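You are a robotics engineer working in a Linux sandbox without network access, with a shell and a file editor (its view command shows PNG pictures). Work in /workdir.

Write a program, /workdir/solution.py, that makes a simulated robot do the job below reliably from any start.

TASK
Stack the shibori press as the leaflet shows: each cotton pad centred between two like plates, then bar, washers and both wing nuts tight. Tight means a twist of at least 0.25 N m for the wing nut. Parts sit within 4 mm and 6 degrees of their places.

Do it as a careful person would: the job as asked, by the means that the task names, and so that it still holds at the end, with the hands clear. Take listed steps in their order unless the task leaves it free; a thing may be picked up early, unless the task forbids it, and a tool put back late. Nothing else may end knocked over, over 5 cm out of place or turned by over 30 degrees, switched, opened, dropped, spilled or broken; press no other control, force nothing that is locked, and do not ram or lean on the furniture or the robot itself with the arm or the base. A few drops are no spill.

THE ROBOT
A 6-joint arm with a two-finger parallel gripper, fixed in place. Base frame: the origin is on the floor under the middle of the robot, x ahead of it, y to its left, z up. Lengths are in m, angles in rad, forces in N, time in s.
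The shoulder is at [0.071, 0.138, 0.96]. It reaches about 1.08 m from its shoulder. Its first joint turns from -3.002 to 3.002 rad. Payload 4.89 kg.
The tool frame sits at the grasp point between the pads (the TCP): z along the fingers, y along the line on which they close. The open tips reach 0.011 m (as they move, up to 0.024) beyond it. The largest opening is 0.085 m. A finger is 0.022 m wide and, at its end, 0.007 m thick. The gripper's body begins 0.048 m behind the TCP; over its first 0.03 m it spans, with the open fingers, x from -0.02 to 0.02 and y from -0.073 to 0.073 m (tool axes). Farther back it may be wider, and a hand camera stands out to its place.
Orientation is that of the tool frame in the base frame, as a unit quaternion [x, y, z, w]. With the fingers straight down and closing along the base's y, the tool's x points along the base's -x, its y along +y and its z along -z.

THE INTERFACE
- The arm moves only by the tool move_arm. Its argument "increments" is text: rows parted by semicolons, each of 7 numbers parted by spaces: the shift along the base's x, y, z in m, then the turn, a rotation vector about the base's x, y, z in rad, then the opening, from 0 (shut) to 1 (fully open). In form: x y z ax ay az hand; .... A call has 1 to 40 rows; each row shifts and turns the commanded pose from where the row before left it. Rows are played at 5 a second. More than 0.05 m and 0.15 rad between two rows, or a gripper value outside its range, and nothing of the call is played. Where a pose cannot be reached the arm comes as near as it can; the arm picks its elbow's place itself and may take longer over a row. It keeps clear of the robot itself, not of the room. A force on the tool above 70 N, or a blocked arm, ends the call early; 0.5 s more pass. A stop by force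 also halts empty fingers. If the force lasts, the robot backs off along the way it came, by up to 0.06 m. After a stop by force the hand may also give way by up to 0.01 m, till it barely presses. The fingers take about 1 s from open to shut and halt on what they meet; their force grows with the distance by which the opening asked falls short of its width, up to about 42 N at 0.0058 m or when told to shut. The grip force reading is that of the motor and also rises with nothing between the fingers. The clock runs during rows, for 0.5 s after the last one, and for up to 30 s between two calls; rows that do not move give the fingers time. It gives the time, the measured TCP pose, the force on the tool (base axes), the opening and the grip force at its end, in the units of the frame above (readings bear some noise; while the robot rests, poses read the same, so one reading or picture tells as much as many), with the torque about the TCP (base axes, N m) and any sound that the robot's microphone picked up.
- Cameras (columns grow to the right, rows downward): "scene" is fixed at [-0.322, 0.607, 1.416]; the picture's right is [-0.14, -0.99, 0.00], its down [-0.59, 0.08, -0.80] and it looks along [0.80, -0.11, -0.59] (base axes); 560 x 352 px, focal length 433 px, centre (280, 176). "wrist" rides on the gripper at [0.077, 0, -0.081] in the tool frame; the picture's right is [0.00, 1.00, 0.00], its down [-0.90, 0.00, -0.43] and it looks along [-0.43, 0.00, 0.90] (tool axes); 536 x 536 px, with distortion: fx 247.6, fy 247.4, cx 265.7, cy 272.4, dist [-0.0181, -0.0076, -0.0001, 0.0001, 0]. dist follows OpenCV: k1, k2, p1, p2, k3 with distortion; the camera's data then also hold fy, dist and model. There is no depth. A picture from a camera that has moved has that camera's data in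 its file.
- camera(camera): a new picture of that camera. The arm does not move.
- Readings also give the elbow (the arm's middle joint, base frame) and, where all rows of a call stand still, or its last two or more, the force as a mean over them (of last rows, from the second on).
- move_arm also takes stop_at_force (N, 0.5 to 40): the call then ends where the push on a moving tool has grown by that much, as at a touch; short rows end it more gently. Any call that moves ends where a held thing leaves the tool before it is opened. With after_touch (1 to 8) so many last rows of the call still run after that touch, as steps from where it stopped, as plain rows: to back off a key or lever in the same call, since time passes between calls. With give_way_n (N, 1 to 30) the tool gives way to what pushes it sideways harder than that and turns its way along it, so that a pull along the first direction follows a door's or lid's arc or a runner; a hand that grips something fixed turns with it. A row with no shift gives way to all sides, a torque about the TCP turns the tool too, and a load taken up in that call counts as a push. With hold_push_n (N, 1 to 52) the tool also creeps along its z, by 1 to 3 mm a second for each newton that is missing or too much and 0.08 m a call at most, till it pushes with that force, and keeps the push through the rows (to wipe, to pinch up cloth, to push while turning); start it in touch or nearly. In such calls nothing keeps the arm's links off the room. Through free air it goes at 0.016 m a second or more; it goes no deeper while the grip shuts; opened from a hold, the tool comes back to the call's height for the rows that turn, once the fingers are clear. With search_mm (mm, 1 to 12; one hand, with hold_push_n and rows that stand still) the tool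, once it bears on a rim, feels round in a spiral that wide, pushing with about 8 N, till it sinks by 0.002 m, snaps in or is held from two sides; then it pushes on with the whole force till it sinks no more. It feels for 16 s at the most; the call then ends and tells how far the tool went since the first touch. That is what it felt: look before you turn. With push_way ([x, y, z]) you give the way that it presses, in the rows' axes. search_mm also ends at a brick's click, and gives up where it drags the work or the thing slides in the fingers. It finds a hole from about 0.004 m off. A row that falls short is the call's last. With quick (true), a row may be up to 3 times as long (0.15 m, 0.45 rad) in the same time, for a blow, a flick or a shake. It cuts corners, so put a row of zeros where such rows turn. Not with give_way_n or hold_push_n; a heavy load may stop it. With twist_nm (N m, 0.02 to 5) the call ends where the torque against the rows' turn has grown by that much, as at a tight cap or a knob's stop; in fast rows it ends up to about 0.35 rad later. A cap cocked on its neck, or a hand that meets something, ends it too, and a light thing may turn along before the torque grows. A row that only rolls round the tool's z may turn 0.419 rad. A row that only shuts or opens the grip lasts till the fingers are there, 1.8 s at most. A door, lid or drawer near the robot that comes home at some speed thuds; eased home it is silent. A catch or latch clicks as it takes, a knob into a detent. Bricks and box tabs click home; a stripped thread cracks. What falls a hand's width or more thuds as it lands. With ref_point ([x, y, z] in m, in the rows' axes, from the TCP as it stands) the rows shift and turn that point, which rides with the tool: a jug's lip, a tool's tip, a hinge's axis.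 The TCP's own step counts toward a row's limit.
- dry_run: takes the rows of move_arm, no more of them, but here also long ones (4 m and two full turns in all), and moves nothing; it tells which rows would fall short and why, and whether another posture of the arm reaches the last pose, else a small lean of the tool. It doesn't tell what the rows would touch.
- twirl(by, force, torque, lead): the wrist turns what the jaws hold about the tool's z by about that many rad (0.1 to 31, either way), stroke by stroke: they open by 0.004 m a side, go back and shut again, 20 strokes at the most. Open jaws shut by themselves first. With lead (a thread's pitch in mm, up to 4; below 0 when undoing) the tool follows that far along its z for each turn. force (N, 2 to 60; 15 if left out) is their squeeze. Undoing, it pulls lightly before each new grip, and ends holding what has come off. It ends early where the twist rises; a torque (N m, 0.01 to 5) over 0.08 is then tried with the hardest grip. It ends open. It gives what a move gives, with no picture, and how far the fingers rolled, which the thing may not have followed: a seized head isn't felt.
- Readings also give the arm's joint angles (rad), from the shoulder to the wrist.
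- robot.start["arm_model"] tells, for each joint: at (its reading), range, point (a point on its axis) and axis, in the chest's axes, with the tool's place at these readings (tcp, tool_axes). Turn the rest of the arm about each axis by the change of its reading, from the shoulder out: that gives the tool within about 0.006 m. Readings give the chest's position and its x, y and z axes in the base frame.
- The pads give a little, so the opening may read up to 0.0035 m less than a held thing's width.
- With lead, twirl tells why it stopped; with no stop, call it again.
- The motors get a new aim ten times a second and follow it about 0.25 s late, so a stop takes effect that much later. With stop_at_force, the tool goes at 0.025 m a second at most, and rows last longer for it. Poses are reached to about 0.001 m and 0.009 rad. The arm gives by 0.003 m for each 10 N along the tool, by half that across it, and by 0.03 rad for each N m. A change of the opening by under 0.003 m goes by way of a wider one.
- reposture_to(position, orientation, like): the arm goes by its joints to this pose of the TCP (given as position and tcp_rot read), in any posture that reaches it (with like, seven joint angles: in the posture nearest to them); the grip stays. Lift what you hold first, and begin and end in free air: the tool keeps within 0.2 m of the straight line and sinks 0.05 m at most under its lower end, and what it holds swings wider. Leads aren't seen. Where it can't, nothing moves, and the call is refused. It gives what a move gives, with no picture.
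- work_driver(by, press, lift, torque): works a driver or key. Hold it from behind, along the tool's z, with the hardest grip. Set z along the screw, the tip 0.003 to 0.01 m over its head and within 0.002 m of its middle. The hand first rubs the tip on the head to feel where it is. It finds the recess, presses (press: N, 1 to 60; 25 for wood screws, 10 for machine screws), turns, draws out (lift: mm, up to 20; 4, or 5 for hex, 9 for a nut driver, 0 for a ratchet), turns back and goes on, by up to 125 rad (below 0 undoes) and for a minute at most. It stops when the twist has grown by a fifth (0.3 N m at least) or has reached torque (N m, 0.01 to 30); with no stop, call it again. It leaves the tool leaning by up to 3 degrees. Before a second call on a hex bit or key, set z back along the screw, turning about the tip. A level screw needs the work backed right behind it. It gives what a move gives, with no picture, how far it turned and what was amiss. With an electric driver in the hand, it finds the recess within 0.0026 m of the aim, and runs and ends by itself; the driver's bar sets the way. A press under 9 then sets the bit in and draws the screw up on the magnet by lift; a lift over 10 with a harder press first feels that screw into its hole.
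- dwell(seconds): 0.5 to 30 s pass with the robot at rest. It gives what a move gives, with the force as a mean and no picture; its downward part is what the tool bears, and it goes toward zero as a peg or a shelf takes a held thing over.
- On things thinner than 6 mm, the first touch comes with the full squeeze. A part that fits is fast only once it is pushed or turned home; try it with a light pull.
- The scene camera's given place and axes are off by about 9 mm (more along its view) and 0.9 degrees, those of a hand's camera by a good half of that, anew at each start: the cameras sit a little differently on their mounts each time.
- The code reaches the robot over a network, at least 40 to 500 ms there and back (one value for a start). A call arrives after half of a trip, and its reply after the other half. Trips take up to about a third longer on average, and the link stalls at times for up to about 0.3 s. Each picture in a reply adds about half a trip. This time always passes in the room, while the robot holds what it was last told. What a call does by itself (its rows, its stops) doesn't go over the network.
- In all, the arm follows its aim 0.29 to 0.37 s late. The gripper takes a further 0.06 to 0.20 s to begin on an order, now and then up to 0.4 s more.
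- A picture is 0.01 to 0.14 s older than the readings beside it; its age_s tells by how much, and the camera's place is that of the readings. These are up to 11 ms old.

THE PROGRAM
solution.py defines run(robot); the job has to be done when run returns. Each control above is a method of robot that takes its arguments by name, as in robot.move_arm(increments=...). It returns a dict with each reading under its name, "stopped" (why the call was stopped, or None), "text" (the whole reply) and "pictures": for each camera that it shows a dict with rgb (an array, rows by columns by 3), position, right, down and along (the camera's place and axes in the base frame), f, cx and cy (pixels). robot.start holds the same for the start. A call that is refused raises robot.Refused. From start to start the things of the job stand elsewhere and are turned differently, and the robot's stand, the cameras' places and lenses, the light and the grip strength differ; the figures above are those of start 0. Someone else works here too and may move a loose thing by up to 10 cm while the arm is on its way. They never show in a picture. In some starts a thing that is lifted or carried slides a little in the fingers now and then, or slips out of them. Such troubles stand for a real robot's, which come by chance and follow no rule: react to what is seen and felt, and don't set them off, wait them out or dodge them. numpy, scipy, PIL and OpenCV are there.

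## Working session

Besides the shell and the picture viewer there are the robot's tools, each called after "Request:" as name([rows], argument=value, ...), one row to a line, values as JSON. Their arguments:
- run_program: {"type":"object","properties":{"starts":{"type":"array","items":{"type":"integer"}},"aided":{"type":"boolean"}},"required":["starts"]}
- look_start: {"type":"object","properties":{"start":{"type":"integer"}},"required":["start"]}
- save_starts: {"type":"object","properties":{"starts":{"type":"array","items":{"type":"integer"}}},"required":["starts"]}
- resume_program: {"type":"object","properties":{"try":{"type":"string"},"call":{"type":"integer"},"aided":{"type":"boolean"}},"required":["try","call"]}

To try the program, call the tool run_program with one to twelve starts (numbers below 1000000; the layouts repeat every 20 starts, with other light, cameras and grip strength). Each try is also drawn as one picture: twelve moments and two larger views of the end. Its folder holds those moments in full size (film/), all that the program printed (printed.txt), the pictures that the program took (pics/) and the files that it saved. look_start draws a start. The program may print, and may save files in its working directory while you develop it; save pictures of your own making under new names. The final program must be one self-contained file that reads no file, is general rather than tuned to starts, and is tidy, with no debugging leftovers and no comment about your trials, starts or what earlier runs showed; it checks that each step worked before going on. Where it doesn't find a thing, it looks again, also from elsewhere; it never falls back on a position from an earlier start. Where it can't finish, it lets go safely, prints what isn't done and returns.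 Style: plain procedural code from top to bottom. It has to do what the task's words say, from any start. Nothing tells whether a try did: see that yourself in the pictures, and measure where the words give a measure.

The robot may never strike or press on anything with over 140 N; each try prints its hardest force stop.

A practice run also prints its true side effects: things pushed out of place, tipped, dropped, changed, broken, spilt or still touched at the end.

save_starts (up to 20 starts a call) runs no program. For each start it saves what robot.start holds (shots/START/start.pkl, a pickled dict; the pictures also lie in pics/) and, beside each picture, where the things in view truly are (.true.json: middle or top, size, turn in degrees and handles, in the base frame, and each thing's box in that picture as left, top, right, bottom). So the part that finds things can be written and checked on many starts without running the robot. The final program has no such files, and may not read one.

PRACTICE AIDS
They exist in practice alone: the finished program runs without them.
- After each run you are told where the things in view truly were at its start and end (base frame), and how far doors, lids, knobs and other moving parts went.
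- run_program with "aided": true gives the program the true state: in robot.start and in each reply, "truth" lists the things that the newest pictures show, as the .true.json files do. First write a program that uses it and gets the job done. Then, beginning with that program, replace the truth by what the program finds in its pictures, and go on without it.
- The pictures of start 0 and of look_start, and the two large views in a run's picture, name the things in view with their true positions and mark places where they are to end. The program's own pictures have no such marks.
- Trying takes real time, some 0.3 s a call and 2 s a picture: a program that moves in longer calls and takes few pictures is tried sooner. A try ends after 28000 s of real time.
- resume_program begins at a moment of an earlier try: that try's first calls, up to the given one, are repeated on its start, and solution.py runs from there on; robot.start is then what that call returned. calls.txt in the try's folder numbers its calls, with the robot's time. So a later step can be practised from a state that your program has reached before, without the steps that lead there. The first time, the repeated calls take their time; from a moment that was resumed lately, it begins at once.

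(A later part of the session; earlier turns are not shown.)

Request:
run_program(starts=[51,52,53,54,56,57,58,59,60,67,68,70])

```text
start 51: the program ran to its end; ended at 1297 s after 493 calls; force stops 0; side effects: none; picture: runs/025_start51/film.png
truly, at the start (base frame, m): press base middle [0.518, 0.572, 0.824], turned -133.0 degrees; red diamond plate middle [0.324, 0.656, 0.762], turned -45.0 degrees; pleated cotton pad middle [0.661, 0.162, 0.756], turned -135.0 degrees; red diamond plate middle [0.56, 0.27, 0.762], turned -45.0 degrees; yellow round plate middle [0.398, 0.73, 0.762], turned -45.0 degrees; pleated cotton pad middle [0.744, 0.245, 0.756], turned -135.0 degrees; yellow round plate middle [0.709, 0.419, 0.762], turned -45.0 degrees; green square plate middle [0.249, 0.582, 0.762], turned -45.0 degrees; pleated cotton pad middle [0.828, 0.328, 0.756], turned -135.0 degrees; green square plate middle [0.635, 0.345, 0.762], turned -45.0 degrees; clamp bar middle [0.412, 0.433, 0.756], turned -45.0 degrees; steel washer middle [0.143, 0.681, 0.759], turned 135.0 degrees; steel washer middle [0.193, 0.73, 0.759], turned 135.0 degrees; wing nut middle [0.246, 0.783, 0.759], turned 135.0 degrees; wing nut middle [0.321, 0.834, 0.759], turned -49.0 degrees; press board middle [0.484, 0.506, 0.751], turned -45.0 degrees
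truly, at the end (base frame, m): press base middle [0.551, 0.582, 0.824], turned -137.0 degrees; red diamond plate middle [0.551, 0.583, 0.775], turned -137.0 degrees; pleated cotton pad middle [0.669, 0.164, 0.756], turned -138.0 degrees; red diamond plate middle [0.552, 0.584, 0.797], turned 44.0 degrees; yellow round plate middle [0.322, 0.657, 0.753], turned -45.0 degrees; pleated cotton pad middle [0.757, 0.242, 0.756], turned -138.0 degrees; yellow round plate middle [0.732, 0.418, 0.762], turned -48.0 degrees; green square plate middle [0.28, 0.605, 0.762], turned -47.0 degrees; pleated cotton pad middle [0.551, 0.582, 0.786], turned -137.0 degrees; green square plate middle [0.654, 0.348, 0.762], turned -48.0 degrees; clamp bar middle [0.437, 0.45, 0.756], turned -48.0 degrees; steel washer middle [0.184, 0.713, 0.759], turned 132.0 degrees; steel washer middle [0.236, 0.76, 0.759], turned 132.0 degrees; wing nut middle [0.292, 0.809, 0.759], turned 132.0 degrees; wing nut middle [0.371, 0.856, 0.759], turned -52.0 degrees; tie-dyed t-shirt middle [0.234, 1.007, 0.772], its own corners (two of the hem, then the upper outer ends) [[0.174, 1.06, 0.741], [0.231, 1.014, 0.741], [0.199, 0.903, 0.741], [0.249, 1.1, 0.741]], the middle of its top edge [0.277, 0.931, 0.745], 21% lying open
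Not done: the yellow round plate could not be put in its place. Still to do: yellow round plate, cotton pad, yellow round plate, green square plate, cotton pad, green square plate, bar, washer, washer, wing nut, wing nut, tightening the wing nuts.
[' 133.3 DROPPED 0 f0.18', ' 349.3 DROPPED 3 f0.23']
end 1296.9 [' 133.3 PLACE FAILED 0 p[', ' 349.3 PLACE FAILED 3 p[', ' 421.9 PICK FAILED yello', ' 486.4 PICK FAILED yello', ' 537.9   PRESS MOVED', ' 574.7 PICK FAILED yello', ' 630.4   PRESS MOVED', ' 667.0 PICK FAILED yello']

start 52: the program ran to its end; ended at 2231 s after 817 calls; force stops 0; side effects: none; picture: runs/025_start52/film.png
truly, at the start (base frame, m): press base middle [0.579, 0.412, 0.824], turned 137.0 degrees; red diamond plate middle [0.394, 0.514, 0.762], turned -45.0 degrees; pleated cotton pad middle [0.732, 0.02, 0.756], turned -135.0 degrees; red diamond plate middle [0.631, 0.129, 0.762], turned -45.0 degrees; yellow round plate middle [0.468, 0.589, 0.762], turned -45.0 degrees; pleated cotton pad middle [0.815, 0.104, 0.756], turned -135.0 degrees; yellow round plate middle [0.78, 0.278, 0.762], turned -45.0 degrees; green square plate middle [0.32, 0.44, 0.762], turned -45.0 degrees; pleated cotton pad middle [0.898, 0.187, 0.756], turned -135.0 degrees; green square plate middle [0.705, 0.203, 0.762], turned -45.0 degrees; clamp bar middle [0.483, 0.292, 0.756], turned -45.0 degrees; steel washer middle [0.214, 0.539, 0.759], turned 135.0 degrees; steel washer middle [0.263, 0.589, 0.759], turned 135.0 degrees; wing nut middle [0.316, 0.642, 0.759], turned 135.0 degrees; wing nut middle [0.366, 0.691, 0.759], turned 135.0 degrees
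truly, at the end (base frame, m): press base middle [0.579, 0.412, 0.824], turned 138.0 degrees; red diamond plate middle [0.58, 0.413, 0.775], turned -42.0 degrees; pleated cotton pad middle [0.578, 0.412, 0.845], turned 137.0 degrees; red diamond plate middle [0.58, 0.412, 0.797], turned -42.0 degrees; yellow round plate middle [0.579, 0.413, 0.805], turned -43.0 degrees; pleated cotton pad middle [0.578, 0.413, 0.786], turned 138.0 degrees; yellow round plate middle [0.578, 0.413, 0.826], turned -42.0 degrees; green square plate middle [0.579, 0.412, 0.856], turned 138.0 degrees; pleated cotton pad middle [0.578, 0.413, 0.815], turned 138.0 degrees; green square plate middle [0.578, 0.412, 0.834], turned -42.0 degrees; clamp bar middle [0.58, 0.413, 0.867], turned -42.0 degrees; steel washer middle [0.63, 0.366, 0.876], turned -100.0 degrees; steel washer middle [0.527, 0.46, 0.876], turned -102.0 degrees; wing nut middle [0.527, 0.459, 0.895], turned -148.0 degrees; wing nut middle [0.477, 0.602, 0.756], turned 139.0 degrees; tie-dyed t-shirt middle [0.304, 0.866, 0.772], its own corners (two of the hem, then the upper outer ends) [[0.245, 0.919, 0.741], [0.302, 0.873, 0.741], [0.269, 0.761, 0.741], [0.32, 0.959, 0.741]], the middle of its top edge [0.347, 0.79, 0.745], 21% lying open
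Not done: the wing nut could not be put in its place. Still to do: wing nut, tightening the wing nuts.
[' 498.9 DROPPED 7 f0.33', ' 614.3 DROPPED 8 f0.68', ' 844.0 DROPPED 9 f0.12', ' 987.5 DROPPED 10 f0.0', '1177.6 DROPPED 11 f0.8', '1341.8 DROPPED 13 f0.0']
end 2230.7 [' 498.9 PLACE FAILED 7 p[', ' 614.3 PLACE FAILED 8 p[', ' 844.0 PLACE FAILED 9 p[', ' 987.5 PLACE FAILED 10 p', '1177.6 PLACE FAILED 11 p', '1341.8 PLACE FAILED 13 p']

start 53: the program ran to its end; ended at 1580 s after 602 calls; force stops 0; side effects: none; picture: runs/025_start53/film.png
truly, at the start (base frame, m): press base middle [0.48, 0.571, 0.824], turned -45.0 degrees; red diamond plate middle [0.289, 0.691, 0.762], turned -45.0 degrees; pleated cotton pad middle [0.626, 0.197, 0.756], turned -135.0 degrees; red diamond plate middle [0.525, 0.306, 0.762], turned -45.0 degrees; yellow round plate middle [0.363, 0.765, 0.762], turned -45.0 degrees; pleated cotton pad middle [0.709, 0.28, 0.756], turned -135.0 degrees; yellow round plate middle [0.674, 0.454, 0.762], turned -45.0 degrees; green square plate middle [0.214, 0.617, 0.762], turned -45.0 degrees; pleated cotton pad middle [0.793, 0.363, 0.756], turned -135.0 degrees; green square plate middle [0.6, 0.38, 0.762], turned -45.0 degrees; clamp bar middle [0.377, 0.468, 0.756], turned -45.0 degrees; steel washer middle [0.109, 0.716, 0.759], turned 135.0 degrees; steel washer middle [0.158, 0.766, 0.759], turned 135.0 degrees; wing nut middle [0.221, 0.802, 0.759], turned -42.0 degrees; wing nut middle [0.261, 0.868, 0.759], turned 135.0 degrees; press board middle [0.45, 0.541, 0.751], turned -45.0 degrees
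truly, at the end (base frame, m): press base middle [0.487, 0.577, 0.824], turned -46.0 degrees; red diamond plate middle [0.487, 0.578, 0.775], turned -46.0 degrees; pleated cotton pad middle [0.486, 0.578, 0.845], turned 133.0 degrees; red diamond plate middle [0.487, 0.578, 0.797], turned -46.0 degrees; yellow round plate middle [0.486, 0.577, 0.805], turned 134.0 degrees; pleated cotton pad middle [0.486, 0.578, 0.786], turned 134.0 degrees; yellow round plate middle [0.486, 0.577, 0.826], turned -46.0 degrees; green square plate middle [0.486, 0.578, 0.856], turned 134.0 degrees; pleated cotton pad middle [0.487, 0.577, 0.815], turned -47.0 degrees; green square plate middle [0.486, 0.578, 0.834], turned -47.0 degrees; clamp bar middle [0.488, 0.577, 0.867], turned -46.0 degrees; steel washer middle [0.363, 0.764, 0.75], turned 127.0 degrees; steel washer middle [0.253, 0.711, 0.75], turned 153.0 degrees; wing nut middle [0.233, 0.814, 0.759], turned -43.0 degrees; wing nut middle [0.274, 0.879, 0.759], turned 134.0 degrees; shibori press leaflet middle [0.652, 0.744, 0.873], turned -45.0 degrees
Not done: the press base was not found. Still to do: washer, washer, wing nut, wing nut, tightening the wing nuts.
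[' 199.0 DROPPED 1 f0.40', ' 428.7 DROPPED 4 f0.76', ' 667.0 DROPPED 7 f0.46', ' 798.8 DROPPED 8 f0.90', '1251.7 DROPPED 10 f0.4']
end 1579.7 [' 199.0 PLACE FAILED 1 p[', ' 428.7 PLACE FAILED 4 p[', ' 667.0 PLACE FAILED 7 p[', ' 798.8 PLACE FAILED 8 p[', '1096.5 PICK FAILED bar(3', '1251.7 PLACE FAILED 10 p', '1377.2   PRESS MOVED']

start 54: the program ran to its end; ended at 2273 s after 754 calls; force stops 0; side effects: none; picture: runs/025_start54/film.png
truly, at the start (base frame, m): press base middle [0.522, 0.362, 0.824], turned 47.0 degrees; red diamond plate middle [0.288, 0.479, 0.762], turned -45.0 degrees; pleated cotton pad middle [0.625, -0.015, 0.756], turned -135.0 degrees; red diamond plate middle [0.525, 0.094, 0.762], turned -45.0 degrees; yellow round plate middle [0.362, 0.553, 0.762], turned -45.0 degrees; pleated cotton pad middle [0.709, 0.068, 0.756], turned -135.0 degrees; yellow round plate middle [0.674, 0.242, 0.762], turned -45.0 degrees; green square plate middle [0.214, 0.405, 0.762], turned -45.0 degrees; pleated cotton pad middle [0.792, 0.152, 0.756], turned -135.0 degrees; green square plate middle [0.599, 0.168, 0.762], turned -45.0 degrees; clamp bar middle [0.366, 0.267, 0.756], turned -22.0 degrees; steel washer middle [0.108, 0.504, 0.759], turned 135.0 degrees; steel washer middle [0.157, 0.553, 0.759], turned 135.0 degrees; wing nut middle [0.21, 0.606, 0.759], turned 135.0 degrees; wing nut middle [0.276, 0.668, 0.759], turned -132.0 degrees; tie-dyed t-shirt middle [0.198, 0.83, 0.772], its own corners (two of the hem, then the upper outer ends) [[0.139, 0.883, 0.741], [0.196, 0.838, 0.741], [0.163, 0.726, 0.741], [0.214, 0.924, 0.741]], the middle of its top edge [0.241, 0.755, 0.745], 21% lying open
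truly, at the end (base frame, m): press base middle [0.522, 0.362, 0.824], turned 47.0 degrees; red diamond plate middle [0.522, 0.362, 0.775], turned -134.0 degrees; pleated cotton pad middle [0.522, 0.362, 0.845], turned -133.0 degrees; red diamond plate middle [0.522, 0.362, 0.797], turned 47.0 degrees; yellow round plate middle [0.523, 0.362, 0.826], turned -133.0 degrees; pleated cotton pad middle [0.521, 0.362, 0.815], turned -134.0 degrees; yellow round plate middle [0.522, 0.362, 0.805], turned 47.0 degrees; green square plate middle [0.522, 0.362, 0.856], turned -133.0 degrees; pleated cotton pad middle [0.522, 0.361, 0.786], turned -133.0 degrees; green square plate middle [0.522, 0.361, 0.834], turned 47.0 degrees; clamp bar middle [0.521, 0.361, 0.867], turned 48.0 degrees; steel washer middle [0.474, 0.311, 0.876], turned 56.0 degrees; steel washer middle [0.569, 0.413, 0.876], turned 24.0 degrees; wing nut middle [0.21, 0.606, 0.759], turned 135.0 degrees; wing nut middle [0.372, 0.564, 0.756], turned -44.0 degrees; tie-dyed t-shirt middle [0.198, 0.83, 0.772], its own corners (two of the hem, then the upper outer ends) [[0.139, 0.883, 0.741], [0.196, 0.838, 0.741], [0.163, 0.726, 0.741], [0.214, 0.924, 0.741]], the middle of its top edge [0.241, 0.755, 0.745], 21% lying open
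Not done: the wing nut could not be put in its place. Still to do: wing nut, wing nut, tightening the wing nuts.
[' 341.9 DROPPED 4 f0.14', ' 457.8 DROPPED 5 f0.26', ' 631.8 DROPPED 7 f0.74', '1025.8 DROPPED 10 f0.2', '1223.3 DROPPED 11 f0.7', '1325.0 DROPPED 12 f0.7']
end 2273.0 [' 341.9 PLACE FAILED 4 p[', ' 457.8 PLACE FAILED 5 p[', ' 631.8 PLACE FAILED 7 p[', '1025.8 PLACE FAILED 10 p', '1223.3 PLACE FAILED 11 p', '1325.0 PLACE FAILED 12 p']

start 56: the program ran to its end; ended at 1517 s after 579 calls; force stops 0; side effects: none; picture: runs/025_start56/film.png
truly, at the start (base frame, m): press base middle [0.367, 0.464, 0.824], turned -45.0 degrees; red diamond plate middle [0.177, 0.586, 0.762], turned -45.0 degrees; pleated cotton pad middle [0.511, 0.089, 0.756], turned -135.0 degrees; red diamond plate middle [0.411, 0.199, 0.762], turned -45.0 degrees; yellow round plate middle [0.252, 0.66, 0.762], turned -45.0 degrees; pleated cotton pad middle [0.595, 0.172, 0.756], turned -135.0 degrees; yellow round plate middle [0.561, 0.346, 0.762], turned -45.0 degrees; green square plate middle [0.103, 0.512, 0.762], turned -45.0 degrees; pleated cotton pad middle [0.679, 0.255, 0.756], turned -135.0 degrees; green square plate middle [0.486, 0.272, 0.762], turned -45.0 degrees; clamp bar middle [0.268, 0.333, 0.756], turned 165.0 degrees; steel washer middle [-0.003, 0.612, 0.759], turned 135.0 degrees; steel washer middle [0.047, 0.661, 0.759], turned 135.0 degrees; wing nut middle [0.101, 0.714, 0.759], turned 135.0 degrees; wing nut middle [0.151, 0.763, 0.759], turned 135.0 degrees; bandana middle [0.81, 0.231, 0.765], its own corners [[0.81, 0.201, 0.741], [0.707, 0.201, 0.747], [0.835, 0.186, 0.765], [0.901, 0.313, 0.741]], 17% lying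 open
truly, at the end (base frame, m): press base middle [0.367, 0.464, 0.824], turned -45.0 degrees; red diamond plate middle [0.369, 0.464, 0.775], turned -45.0 degrees; pleated cotton pad middle [0.366, 0.466, 0.845], turned 134.0 degrees; red diamond plate middle [0.368, 0.464, 0.797], turned -46.0 degrees; yellow round plate middle [0.367, 0.465, 0.826], turned 135.0 degrees; pleated cotton pad middle [0.367, 0.465, 0.786], turned 134.0 degrees; yellow round plate middle [0.369, 0.464, 0.805], turned -45.0 degrees; green square plate middle [0.367, 0.466, 0.856], turned 135.0 degrees; pleated cotton pad middle [0.368, 0.464, 0.815], turned 134.0 degrees; green square plate middle [0.367, 0.465, 0.834], turned -46.0 degrees; clamp bar middle [0.367, 0.465, 0.867], turned 134.0 degrees; steel washer middle [0.416, 0.415, 0.876], turned -51.0 degrees; steel washer middle [0.318, 0.515, 0.876], turned -25.0 degrees; wing nut middle [0.318, 0.514, 0.895], turned 50.0 degrees; wing nut middle [0.417, 0.414, 0.895], turned 35.0 degrees; press board middle [0.337, 0.435, 0.751], turned -45.0 degrees
The press is stacked and both wing nuts are tight.
[' 280.7 DROPPED 3 f0.25', ' 406.9 DROPPED 4 f0.56', ' 522.4 DROPPED 5 f0.05', ' 879.9 DROPPED 10 f0.8', '1117.4 DROPPED 12 f0.0', '1324.7 DROPPED 13 f0.4']
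end 1517.2 [' 280.7 PLACE FAILED 3 p[', ' 406.9 PLACE FAILED 4 p[', ' 522.4 PLACE FAILED 5 p[', ' 879.9 PLACE FAILED 10 p', '1117.4 PLACE FAILED 12 p', '1324.7 PLACE FAILED 13 p']

start 57: the program ran to its end; ended at 1542 s after 580 calls; force stops 0; side effects: none; picture: runs/025_start57/film.png
truly, at the start (base frame, m): press base middle [0.506, 0.491, 0.824], turned 63.0 degrees; red diamond plate middle [0.288, 0.62, 0.762], turned -45.0 degrees; pleated cotton pad middle [0.625, 0.126, 0.756], turned -135.0 degrees; red diamond plate middle [0.525, 0.235, 0.762], turned -45.0 degrees; yellow round plate middle [0.362, 0.695, 0.762], turned -45.0 degrees; pleated cotton pad middle [0.709, 0.21, 0.756], turned -135.0 degrees; yellow round plate middle [0.674, 0.384, 0.762], turned -45.0 degrees; green square plate middle [0.214, 0.546, 0.762], turned -45.0 degrees; pleated cotton pad middle [0.792, 0.293, 0.756], turned -135.0 degrees; green square plate middle [0.599, 0.309, 0.762], turned -45.0 degrees; clamp bar middle [0.377, 0.398, 0.756], turned -45.0 degrees; steel washer middle [0.108, 0.645, 0.759], turned 135.0 degrees; steel washer middle [0.157, 0.695, 0.759], turned 135.0 degrees; wing nut middle [0.21, 0.748, 0.759], turned 135.0 degrees; wing nut middle [0.26, 0.797, 0.759], turned 135.0 degrees
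truly, at the end (base frame, m): press base middle [0.505, 0.492, 0.824], turned 63.0 degrees; red diamond plate middle [0.506, 0.492, 0.775], turned -117.0 degrees; pleated cotton pad middle [0.505, 0.494, 0.845], turned -117.0 degrees; red diamond plate middle [0.506, 0.493, 0.797], turned 63.0 degrees; yellow round plate middle [0.506, 0.493, 0.826], turned -117.0 degrees; pleated cotton pad middle [0.505, 0.492, 0.786], turned -117.0 degrees; yellow round plate middle [0.506, 0.493, 0.805], turned 63.0 degrees; green square plate middle [0.505, 0.493, 0.856], turned -117.0 degrees; pleated cotton pad middle [0.506, 0.493, 0.815], turned -117.0 degrees; green square plate middle [0.505, 0.493, 0.834], turned 63.0 degrees; clamp bar middle [0.505, 0.493, 0.867], turned 63.0 degrees; steel washer middle [0.474, 0.43, 0.876], turned 13.0 degrees; steel washer middle [0.537, 0.555, 0.876], turned -137.0 degrees; wing nut middle [0.537, 0.554, 0.895], turned -141.0 degrees; wing nut middle [0.474, 0.429, 0.895], turned -147.0 degrees; press board middle [0.449, 0.47, 0.751], turned -45.0 degrees
The press is stacked and both wing nuts are tight.
[' 363.6 DROPPED 4 f0.73', ' 593.9 DROPPED 7 f0.69', ' 886.4 DROPPED 8 f0.11', '1093.1 DROPPED 10 f0.8', '1245.6 DROPPED 11 f0.1', '1388.9 DROPPED 12 f0.1']
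end 1542.0 [' 363.6 PLACE FAILED 4 p[', ' 593.9 PLACE FAILED 7 p[', ' 886.4 PLACE FAILED 8 p[', '1093.1 PLACE FAILED 10 p', '1168.1 PLACE FAILED 10 p', '1245.6 PLACE FAILED 11 p', '1388.9 PLACE FAILED 12 p']

start 58: the program ran to its end; ended at 1812 s after 654 calls; force stops 0; side effects: none; picture: runs/025_start58/film.png
truly, at the start (base frame, m): press base middle [0.514, 0.465, 0.824], turned -45.0 degrees; red diamond plate middle [0.324, 0.585, 0.762], turned -45.0 degrees; pleated cotton pad middle [0.661, 0.091, 0.756], turned -135.0 degrees; red diamond plate middle [0.56, 0.2, 0.762], turned -45.0 degrees; yellow round plate middle [0.398, 0.659, 0.762], turned -45.0 degrees; pleated cotton pad middle [0.744, 0.174, 0.756], turned -135.0 degrees; yellow round plate middle [0.709, 0.348, 0.762], turned -45.0 degrees; green square plate middle [0.249, 0.511, 0.762], turned -45.0 degrees; pleated cotton pad middle [0.828, 0.258, 0.756], turned -135.0 degrees; green square plate middle [0.635, 0.274, 0.762], turned -45.0 degrees; clamp bar middle [0.412, 0.362, 0.756], turned -45.0 degrees; steel washer middle [0.143, 0.61, 0.759], turned 135.0 degrees; steel washer middle [0.193, 0.659, 0.759], turned 135.0 degrees; wing nut middle [0.246, 0.712, 0.759], turned 135.0 degrees; wing nut middle [0.295, 0.762, 0.759], turned 135.0 degrees; press board middle [0.484, 0.435, 0.751], turned -45.0 degrees
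truly, at the end (base frame, m): press base middle [0.514, 0.465, 0.824], turned -45.0 degrees; red diamond plate middle [0.516, 0.465, 0.775], turned -45.0 degrees; pleated cotton pad middle [0.514, 0.465, 0.845], turned 135.0 degrees; red diamond plate middle [0.515, 0.465, 0.797], turned -45.0 degrees; yellow round plate middle [0.514, 0.465, 0.826], turned 136.0 degrees; pleated cotton pad middle [0.515, 0.465, 0.786], turned 135.0 degrees; yellow round plate middle [0.514, 0.464, 0.805], turned -45.0 degrees; green square plate middle [0.514, 0.465, 0.856], turned 135.0 degrees; pleated cotton pad middle [0.514, 0.465, 0.815], turned 134.0 degrees; green square plate middle [0.514, 0.464, 0.834], turned -45.0 degrees; clamp bar middle [0.515, 0.466, 0.867], turned -45.0 degrees; steel washer middle [0.564, 0.416, 0.876], turned 15.0 degrees; steel washer middle [0.465, 0.515, 0.876], turned 179.0 degrees; wing nut middle [0.407, 0.668, 0.756], turned -44.0 degrees; wing nut middle [0.295, 0.762, 0.759], turned 135.0 degrees; shibori press leaflet middle [0.675, 0.648, 0.873], turned -45.0 degrees
Not done: the wing nut could not be put in its place. Still to do: wing nut, wing nut, tightening the wing nuts.
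[' 185.3 DROPPED 1 f0.80', ' 652.3 DROPPED 6 f0.84', ' 976.5 DROPPED 10 f0.4', '1082.2 DROPPED 11 f0.5', '1185.4 DROPPED 12 f0.7']
end 1811.9 [' 185.3 PLACE FAILED 1 p[', ' 490.2 PICK FAILED pad(8', ' 652.3 PLACE FAILED 6 p[', ' 976.5 PLACE FAILED 10 p', '1082.2 PLACE FAILED 11 p', '1185.4 PLACE FAILED 12 p']

start 59: the program ran to its end; ended at 1529 s after 584 calls; force stops 0; side effects: press green was dropped, not set down; press green was dropped, not set down; press bar was dropped, not set down; picture: runs/025_start59/film.png
truly, at the start (base frame, m): press base middle [0.544, 0.496, 0.824], turned -44.0 degrees; red diamond plate middle [0.351, 0.614, 0.762], turned -44.0 degrees; pleated cotton pad middle [0.695, 0.124, 0.756], turned -134.0 degrees; red diamond plate middle [0.593, 0.232, 0.762], turned -44.0 degrees; yellow round plate middle [0.425, 0.689, 0.762], turned -44.0 degrees; pleated cotton pad middle [0.777, 0.209, 0.756], turned -134.0 degrees; yellow round plate middle [0.74, 0.382, 0.762], turned -44.0 degrees; green square plate middle [0.278, 0.539, 0.762], turned -44.0 degrees; pleated cotton pad middle [0.86, 0.293, 0.756], turned -134.0 degrees; green square plate middle [0.666, 0.307, 0.762], turned -44.0 degrees; clamp bar middle [0.453, 0.382, 0.756], turned -6.0 degrees; steel washer middle [0.171, 0.637, 0.759], turned 136.0 degrees; steel washer middle [0.22, 0.687, 0.759], turned 136.0 degrees; wing nut middle [0.282, 0.73, 0.759], turned 46.0 degrees; wing nut middle [0.321, 0.791, 0.759], turned 136.0 degrees; press board middle [0.514, 0.466, 0.751], turned -44.0 degrees
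truly, at the end (base frame, m): press base middle [0.544, 0.496, 0.824], turned -44.0 degrees; red diamond plate middle [0.544, 0.497, 0.775], turned -44.0 degrees; pleated cotton pad middle [0.545, 0.496, 0.845], turned 135.0 degrees; red diamond plate middle [0.543, 0.498, 0.797], turned -44.0 degrees; yellow round plate middle [0.545, 0.496, 0.826], turned 136.0 degrees; pleated cotton pad middle [0.543, 0.496, 0.786], turned 135.0 degrees; yellow round plate middle [0.545, 0.496, 0.805], turned -44.0 degrees; green square plate middle [0.543, 0.496, 0.856], turned 136.0 degrees; pleated cotton pad middle [0.545, 0.496, 0.815], turned 136.0 degrees; green square plate middle [0.544, 0.497, 0.834], turned -44.0 degrees; clamp bar middle [0.544, 0.496, 0.867], turned -45.0 degrees; steel washer middle [0.593, 0.448, 0.876], turned 22.0 degrees; steel washer middle [0.493, 0.546, 0.876], turned -68.0 degrees; wing nut middle [0.494, 0.545, 0.895], turned 40.0 degrees; wing nut middle [0.594, 0.447, 0.895], turned 29.0 degrees; press board middle [0.514, 0.466, 0.751], turned -44.0 degrees
The press is stacked and both wing nuts are tight.
[' 448.5 DROPPED 6 f0.32', ' 577.7 DROPPED 7 f0.42', ' 718.4 DROPPED 8 f0.09', ' 852.4 DROPPED 9 f0.36', ' 999.8 DROPPED 10 f0.5', '1281.1 DROPPED 13 f0.4']
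end 1528.5 [' 448.5 PLACE FAILED 6 p[', ' 577.7 PLACE FAILED 7 p[', ' 718.4 PLACE FAILED 8 p[', ' 852.4 PLACE FAILED 9 p[', ' 999.8 PLACE FAILED 10 p', '1061.7 PLACE FAILED 10 p', '1281.1 PLACE FAILED 13 p']

start 60: the program ran to its end; ended at 1550 s after 572 calls; force stops 0; side effects: none; picture: runs/025_start60/film.png
truly, at the start (base frame, m): press base middle [0.599, 0.61, 0.824], turned 142.0 degrees; red diamond plate middle [0.359, 0.691, 0.762], turned -45.0 degrees; pleated cotton pad middle [0.696, 0.197, 0.756], turned -135.0 degrees; red diamond plate middle [0.596, 0.306, 0.762], turned -45.0 degrees; yellow round plate middle [0.433, 0.765, 0.762], turned -45.0 degrees; pleated cotton pad middle [0.78, 0.28, 0.756], turned -135.0 degrees; yellow round plate middle [0.744, 0.454, 0.762], turned -45.0 degrees; green square plate middle [0.285, 0.617, 0.762], turned -45.0 degrees; pleated cotton pad middle [0.864, 0.382, 0.756], turned -136.0 degrees; green square plate middle [0.67, 0.38, 0.762], turned -45.0 degrees; clamp bar middle [0.447, 0.468, 0.756], turned -45.0 degrees; steel washer middle [0.179, 0.716, 0.759], turned 135.0 degrees; steel washer middle [0.228, 0.765, 0.759], turned 135.0 degrees; wing nut middle [0.295, 0.818, 0.759], turned -129.0 degrees; wing nut middle [0.331, 0.868, 0.759], turned 135.0 degrees
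truly, at the end (base frame, m): press base middle [0.599, 0.61, 0.824], turned 142.0 degrees; red diamond plate middle [0.6, 0.611, 0.775], turned -38.0 degrees; pleated cotton pad middle [0.599, 0.61, 0.845], turned 143.0 degrees; red diamond plate middle [0.6, 0.611, 0.797], turned -38.0 degrees; yellow round plate middle [0.599, 0.61, 0.826], turned 142.0 degrees; pleated cotton pad middle [0.598, 0.61, 0.815], turned 142.0 degrees; yellow round plate middle [0.6, 0.611, 0.805], turned -38.0 degrees; green square plate middle [0.599, 0.61, 0.856], turned 143.0 degrees; pleated cotton pad middle [0.6, 0.611, 0.786], turned 143.0 degrees; green square plate middle [0.598, 0.611, 0.834], turned -37.0 degrees; clamp bar middle [0.599, 0.61, 0.867], turned -38.0 degrees; steel washer middle [0.654, 0.568, 0.876], turned -29.0 degrees; steel washer middle [0.543, 0.653, 0.876], turned -106.0 degrees; wing nut middle [0.543, 0.653, 0.895], turned -136.0 degrees; wing nut middle [0.654, 0.567, 0.895], turned -146.0 degrees; shibori press leaflet middle [0.741, 0.732, 0.873], turned -46.0 degrees
The press is stacked and both wing nuts are tight.
[' 433.1 DROPPED 5 f0.07', ' 827.5 DROPPED 9 f0.49', ' 997.1 DROPPED 10 f0.3', '1162.2 DROPPED 11 f0.6', '1280.5 DROPPED 12 f0.0', '1422.8 DROPPED 13 f0.3']
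end 1549.6 [' 433.1 PLACE FAILED 5 p[', ' 632.5 PICK FAILED pad(6', ' 827.5 PLACE FAILED 9 p[', ' 997.1 PLACE FAILED 10 p', '1162.2 PLACE FAILED 11 p', '1280.5 PLACE FAILED 12 p', '1422.8 PLACE FAILED 13 p']

start 67: the program ran to its end; ended at 2026 s after 684 calls; force stops 0; side effects: none; picture: runs/025_start67/film.png
truly, at the start (base frame, m): press base middle [0.457, 0.478, 0.824], turned -49.0 degrees; red diamond plate middle [0.253, 0.585, 0.762], turned -45.0 degrees; pleated cotton pad middle [0.59, 0.091, 0.756], turned -135.0 degrees; red diamond plate middle [0.49, 0.2, 0.762], turned -45.0 degrees; yellow round plate middle [0.327, 0.659, 0.762], turned -45.0 degrees; pleated cotton pad middle [0.692, 0.18, 0.756], turned 131.0 degrees; yellow round plate middle [0.638, 0.348, 0.762], turned -45.0 degrees; green square plate middle [0.179, 0.511, 0.762], turned -45.0 degrees; pleated cotton pad middle [0.757, 0.258, 0.756], turned -135.0 degrees; green square plate middle [0.564, 0.274, 0.762], turned -45.0 degrees; clamp bar middle [0.341, 0.362, 0.756], turned -45.0 degrees; steel washer middle [0.072, 0.61, 0.759], turned 135.0 degrees; steel washer middle [0.122, 0.659, 0.759], turned 135.0 degrees; wing nut middle [0.175, 0.712, 0.759], turned 135.0 degrees; wing nut middle [0.225, 0.762, 0.759], turned 135.0 degrees; press board middle [0.414, 0.435, 0.751], turned -45.0 degrees
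truly, at the end (base frame, m): press base middle [0.457, 0.478, 0.824], turned -49.0 degrees; red diamond plate middle [0.457, 0.479, 0.775], turned -49.0 degrees; pleated cotton pad middle [0.457, 0.477, 0.845], turned 131.0 degrees; red diamond plate middle [0.457, 0.478, 0.797], turned -49.0 degrees; yellow round plate middle [0.458, 0.478, 0.805], turned 131.0 degrees; pleated cotton pad middle [0.457, 0.478, 0.815], turned 131.0 degrees; yellow round plate middle [0.458, 0.478, 0.826], turned -49.0 degrees; green square plate middle [0.458, 0.479, 0.856], turned 131.0 degrees; pleated cotton pad middle [0.457, 0.478, 0.786], turned 132.0 degrees; green square plate middle [0.457, 0.478, 0.834], turned 132.0 degrees; clamp bar middle [0.458, 0.479, 0.867], turned -49.0 degrees; steel washer middle [0.503, 0.426, 0.876], turned -44.0 degrees; steel washer middle [0.411, 0.531, 0.876], turned -92.0 degrees; wing nut middle [0.411, 0.531, 0.895], turned 45.0 degrees; wing nut middle [0.503, 0.425, 0.895], turned 31.0 degrees; press board middle [0.414, 0.435, 0.751], turned -45.0 degrees
The press is stacked and both wing nuts are tight.
[' 195.4 DROPPED 1 f0.13', ' 449.5 DROPPED 3 f0.18', ' 684.9 DROPPED 6 f0.84', '1044.6 DROPPED 10 f0.3', '1228.8 DROPPED 12 f0.9', '1656.1 DROPPED 13 f0.5']
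end 2025.8 [' 195.4 PLACE FAILED 1 p[', ' 449.5 PLACE FAILED 3 p[', ' 684.9 PLACE FAILED 6 p[', ' 950.0   NOT ENTERED p[4', '1044.6 PLACE FAILED 10 p', '1228.8 PLACE FAILED 12 p', '1656.1 PLACE FAILED 13 p']

start 68: the program ran to its end; ended at 1530 s after 618 calls; force stops 0; side effects: press yellow was dropped, not set down; press bar was dropped, not set down; press red was dropped, not set down; picture: runs/025_start68/film.png
truly, at the start (base frame, m): press base middle [0.557, 0.42, 0.824], turned 132.0 degrees; red diamond plate middle [0.394, 0.585, 0.762], turned -45.0 degrees; pleated cotton pad middle [0.732, 0.091, 0.756], turned -135.0 degrees; red diamond plate middle [0.631, 0.2, 0.762], turned -45.0 degrees; yellow round plate middle [0.468, 0.659, 0.762], turned -45.0 degrees; pleated cotton pad middle [0.815, 0.174, 0.756], turned -135.0 degrees; yellow round plate middle [0.78, 0.348, 0.762], turned -45.0 degrees; green square plate middle [0.32, 0.511, 0.762], turned -45.0 degrees; pleated cotton pad middle [0.898, 0.258, 0.756], turned -135.0 degrees; green square plate middle [0.705, 0.274, 0.762], turned -45.0 degrees; clamp bar middle [0.483, 0.362, 0.756], turned -45.0 degrees; steel washer middle [0.214, 0.61, 0.759], turned 135.0 degrees; steel washer middle [0.263, 0.659, 0.759], turned 135.0 degrees; wing nut middle [0.316, 0.712, 0.759], turned 135.0 degrees; wing nut middle [0.341, 0.764, 0.759], turned -12.0 degrees
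truly, at the end (base frame, m): press base middle [0.557, 0.42, 0.824], turned 132.0 degrees; red diamond plate middle [0.557, 0.421, 0.775], turned -48.0 degrees; pleated cotton pad middle [0.556, 0.42, 0.815], turned 132.0 degrees; red diamond plate middle [0.558, 0.42, 0.797], turned -48.0 degrees; yellow round plate middle [0.557, 0.42, 0.826], turned 132.0 degrees; pleated cotton pad middle [0.557, 0.42, 0.786], turned 132.0 degrees; yellow round plate middle [0.557, 0.419, 0.805], turned 132.0 degrees; green square plate middle [0.556, 0.42, 0.856], turned 132.0 degrees; pleated cotton pad middle [0.557, 0.42, 0.845], turned 131.0 degrees; green square plate middle [0.558, 0.419, 0.834], turned -48.0 degrees; clamp bar middle [0.558, 0.42, 0.867], turned -48.0 degrees; steel washer middle [0.604, 0.368, 0.876], turned 82.0 degrees; steel washer middle [0.511, 0.472, 0.876], turned 19.0 degrees; wing nut middle [0.51, 0.472, 0.895], turned -146.0 degrees; wing nut middle [0.604, 0.368, 0.895], turned -157.0 degrees; press board middle [0.555, 0.435, 0.751], turned -45.0 degrees
The press is stacked and both wing nuts are tight.
[' 133.9 DROPPED 0 f0.21', ' 359.4 DROPPED 3 f0.46', ' 582.4 DROPPED 4 f0.52', ' 904.0 DROPPED 9 f0.25', '1192.7 DROPPED 11 f0.2', '1348.4 DROPPED 13 f0.7']
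end 1529.8 [' 133.9 PLACE FAILED 0 p[', ' 359.4 PLACE FAILED 3 p[', ' 582.4 PLACE FAILED 4 p[', ' 904.0 PLACE FAILED 9 p[', '1192.7 PLACE FAILED 11 p', '1348.4 PLACE FAILED 13 p']

start 70: the program ran to its end; ended at 1509 s after 595 calls; force stops 0; side effects: none; picture: runs/025_start70/film.png
truly, at the start (base frame, m): press base middle [0.577, 0.591, 0.824], turned 151.0 degrees; red diamond plate middle [0.359, 0.691, 0.762], turned -45.0 degrees; pleated cotton pad middle [0.696, 0.197, 0.756], turned -135.0 degrees; red diamond plate middle [0.596, 0.306, 0.762], turned -45.0 degrees; yellow round plate middle [0.433, 0.765, 0.762], turned -45.0 degrees; pleated cotton pad middle [0.78, 0.28, 0.756], turned -135.0 degrees; yellow round plate middle [0.744, 0.454, 0.762], turned -45.0 degrees; green square plate middle [0.285, 0.617, 0.762], turned -45.0 degrees; pleated cotton pad middle [0.863, 0.364, 0.756], turned -135.0 degrees; green square plate middle [0.67, 0.38, 0.762], turned -45.0 degrees; clamp bar middle [0.447, 0.468, 0.756], turned -45.0 degrees; steel washer middle [0.179, 0.716, 0.759], turned 135.0 degrees; steel washer middle [0.228, 0.765, 0.759], turned 135.0 degrees; wing nut middle [0.281, 0.818, 0.759], turned 135.0 degrees; wing nut middle [0.32, 0.862, 0.759], turned -102.0 degrees
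truly, at the end (base frame, m): press base middle [0.577, 0.591, 0.824], turned 151.0 degrees; red diamond plate middle [0.578, 0.591, 0.775], turned -29.0 degrees; pleated cotton pad middle [0.576, 0.592, 0.845], turned 152.0 degrees; yellow round plate middle [0.577, 0.591, 0.826], turned 151.0 degrees; pleated cotton pad middle [0.577, 0.591, 0.815], turned 151.0 degrees; yellow round plate middle [0.576, 0.592, 0.805], turned -29.0 degrees; green square plate middle [0.577, 0.591, 0.856], turned -28.0 degrees; pleated cotton pad middle [0.577, 0.592, 0.786], turned 151.0 degrees; green square plate middle [0.577, 0.592, 0.834], turned -29.0 degrees; clamp bar middle [0.576, 0.592, 0.867], turned -29.0 degrees; steel washer middle [0.638, 0.558, 0.876], turned 39.0 degrees; steel washer middle [0.515, 0.625, 0.876], turned 161.0 degrees; wing nut middle [0.516, 0.625, 0.895], turned 44.0 degrees; wing nut middle [0.638, 0.557, 0.895], turned 34.0 degrees; press board middle [0.52, 0.541, 0.751], turned -45.0 degrees; shibori press leaflet middle [0.723, 0.744, 0.873], turned -45.0 degrees
The press is stacked and both wing nuts are tight.
[' 179.9 DROPPED 1 f0.95', ' 601.2 DROPPED 7 f0.82', ' 724.7 DROPPED 8 f0.17', ' 951.5 DROPPED 9 f0.40', '1100.1 DROPPED 10 f0.9', '1264.9 DROPPED 12 f0.0']
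end 1508.8 [' 179.9 PLACE FAILED 1 p[', ' 393.7 PICK FAILED pad(7', ' 601.2 PLACE FAILED 7 p[', ' 724.7 PLACE FAILED 8 p[', ' 951.5 PLACE FAILED 9 p[', '1100.1 PLACE FAILED 10 p', '1264.9 PLACE FAILED 12 p']
```

```bash
cd /workdir; ls; ls dev; ls runs | tail -30; wc dev/main.py
```

```text
dev
pics
runs
shots
solution.py
start0
a.png
all.txt
b.png
b1.py
b2.py
b3.py
build.sh
col.py
core.py
drop.py
dropbuild.sh
e1.py
e2.py
e3.py
e4.py
e5.py
e6.py
ed.py
exp.py
lg.sh
lib0.py
m0.png
m1.png
main.py
main_v1.py
main_v2.py
main_v3.py
main_v4.py
mont.py
motion.py
mounts.pkl
off.py
resume.py
sc.py
t1.py
t10.py
t11.py
t12.py
t13.py
t14.py
t15.py
t16.py
t17.py
t18.py
t19.pkl
t19.py
t19b.py
t2.py
t20.py
t21.py
t22.py
t23.py
t24.py
t25.py
t26.py
t27.py
t28.py
t3.py
t4.py
t5.py
t6.py
t7.py
t8.py
t9.py
tail.py
tl.py
util.py
vis0.py
020_start37
020_start38
020_start39
021_start35
022_start35
023_start34
024_start40
024_start41
024_start42
024_start43
024_start44
024_start45
024_start46
024_start47
024_start48
024_start49
024_start50
024_start55
025_start51
025_start52
025_start53
025_start54
025_start56
025_start57
025_start58
025_start59
025_start60
025_start67
025_start68
025_start70
 1521  9619 71203 dev/main.py
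```

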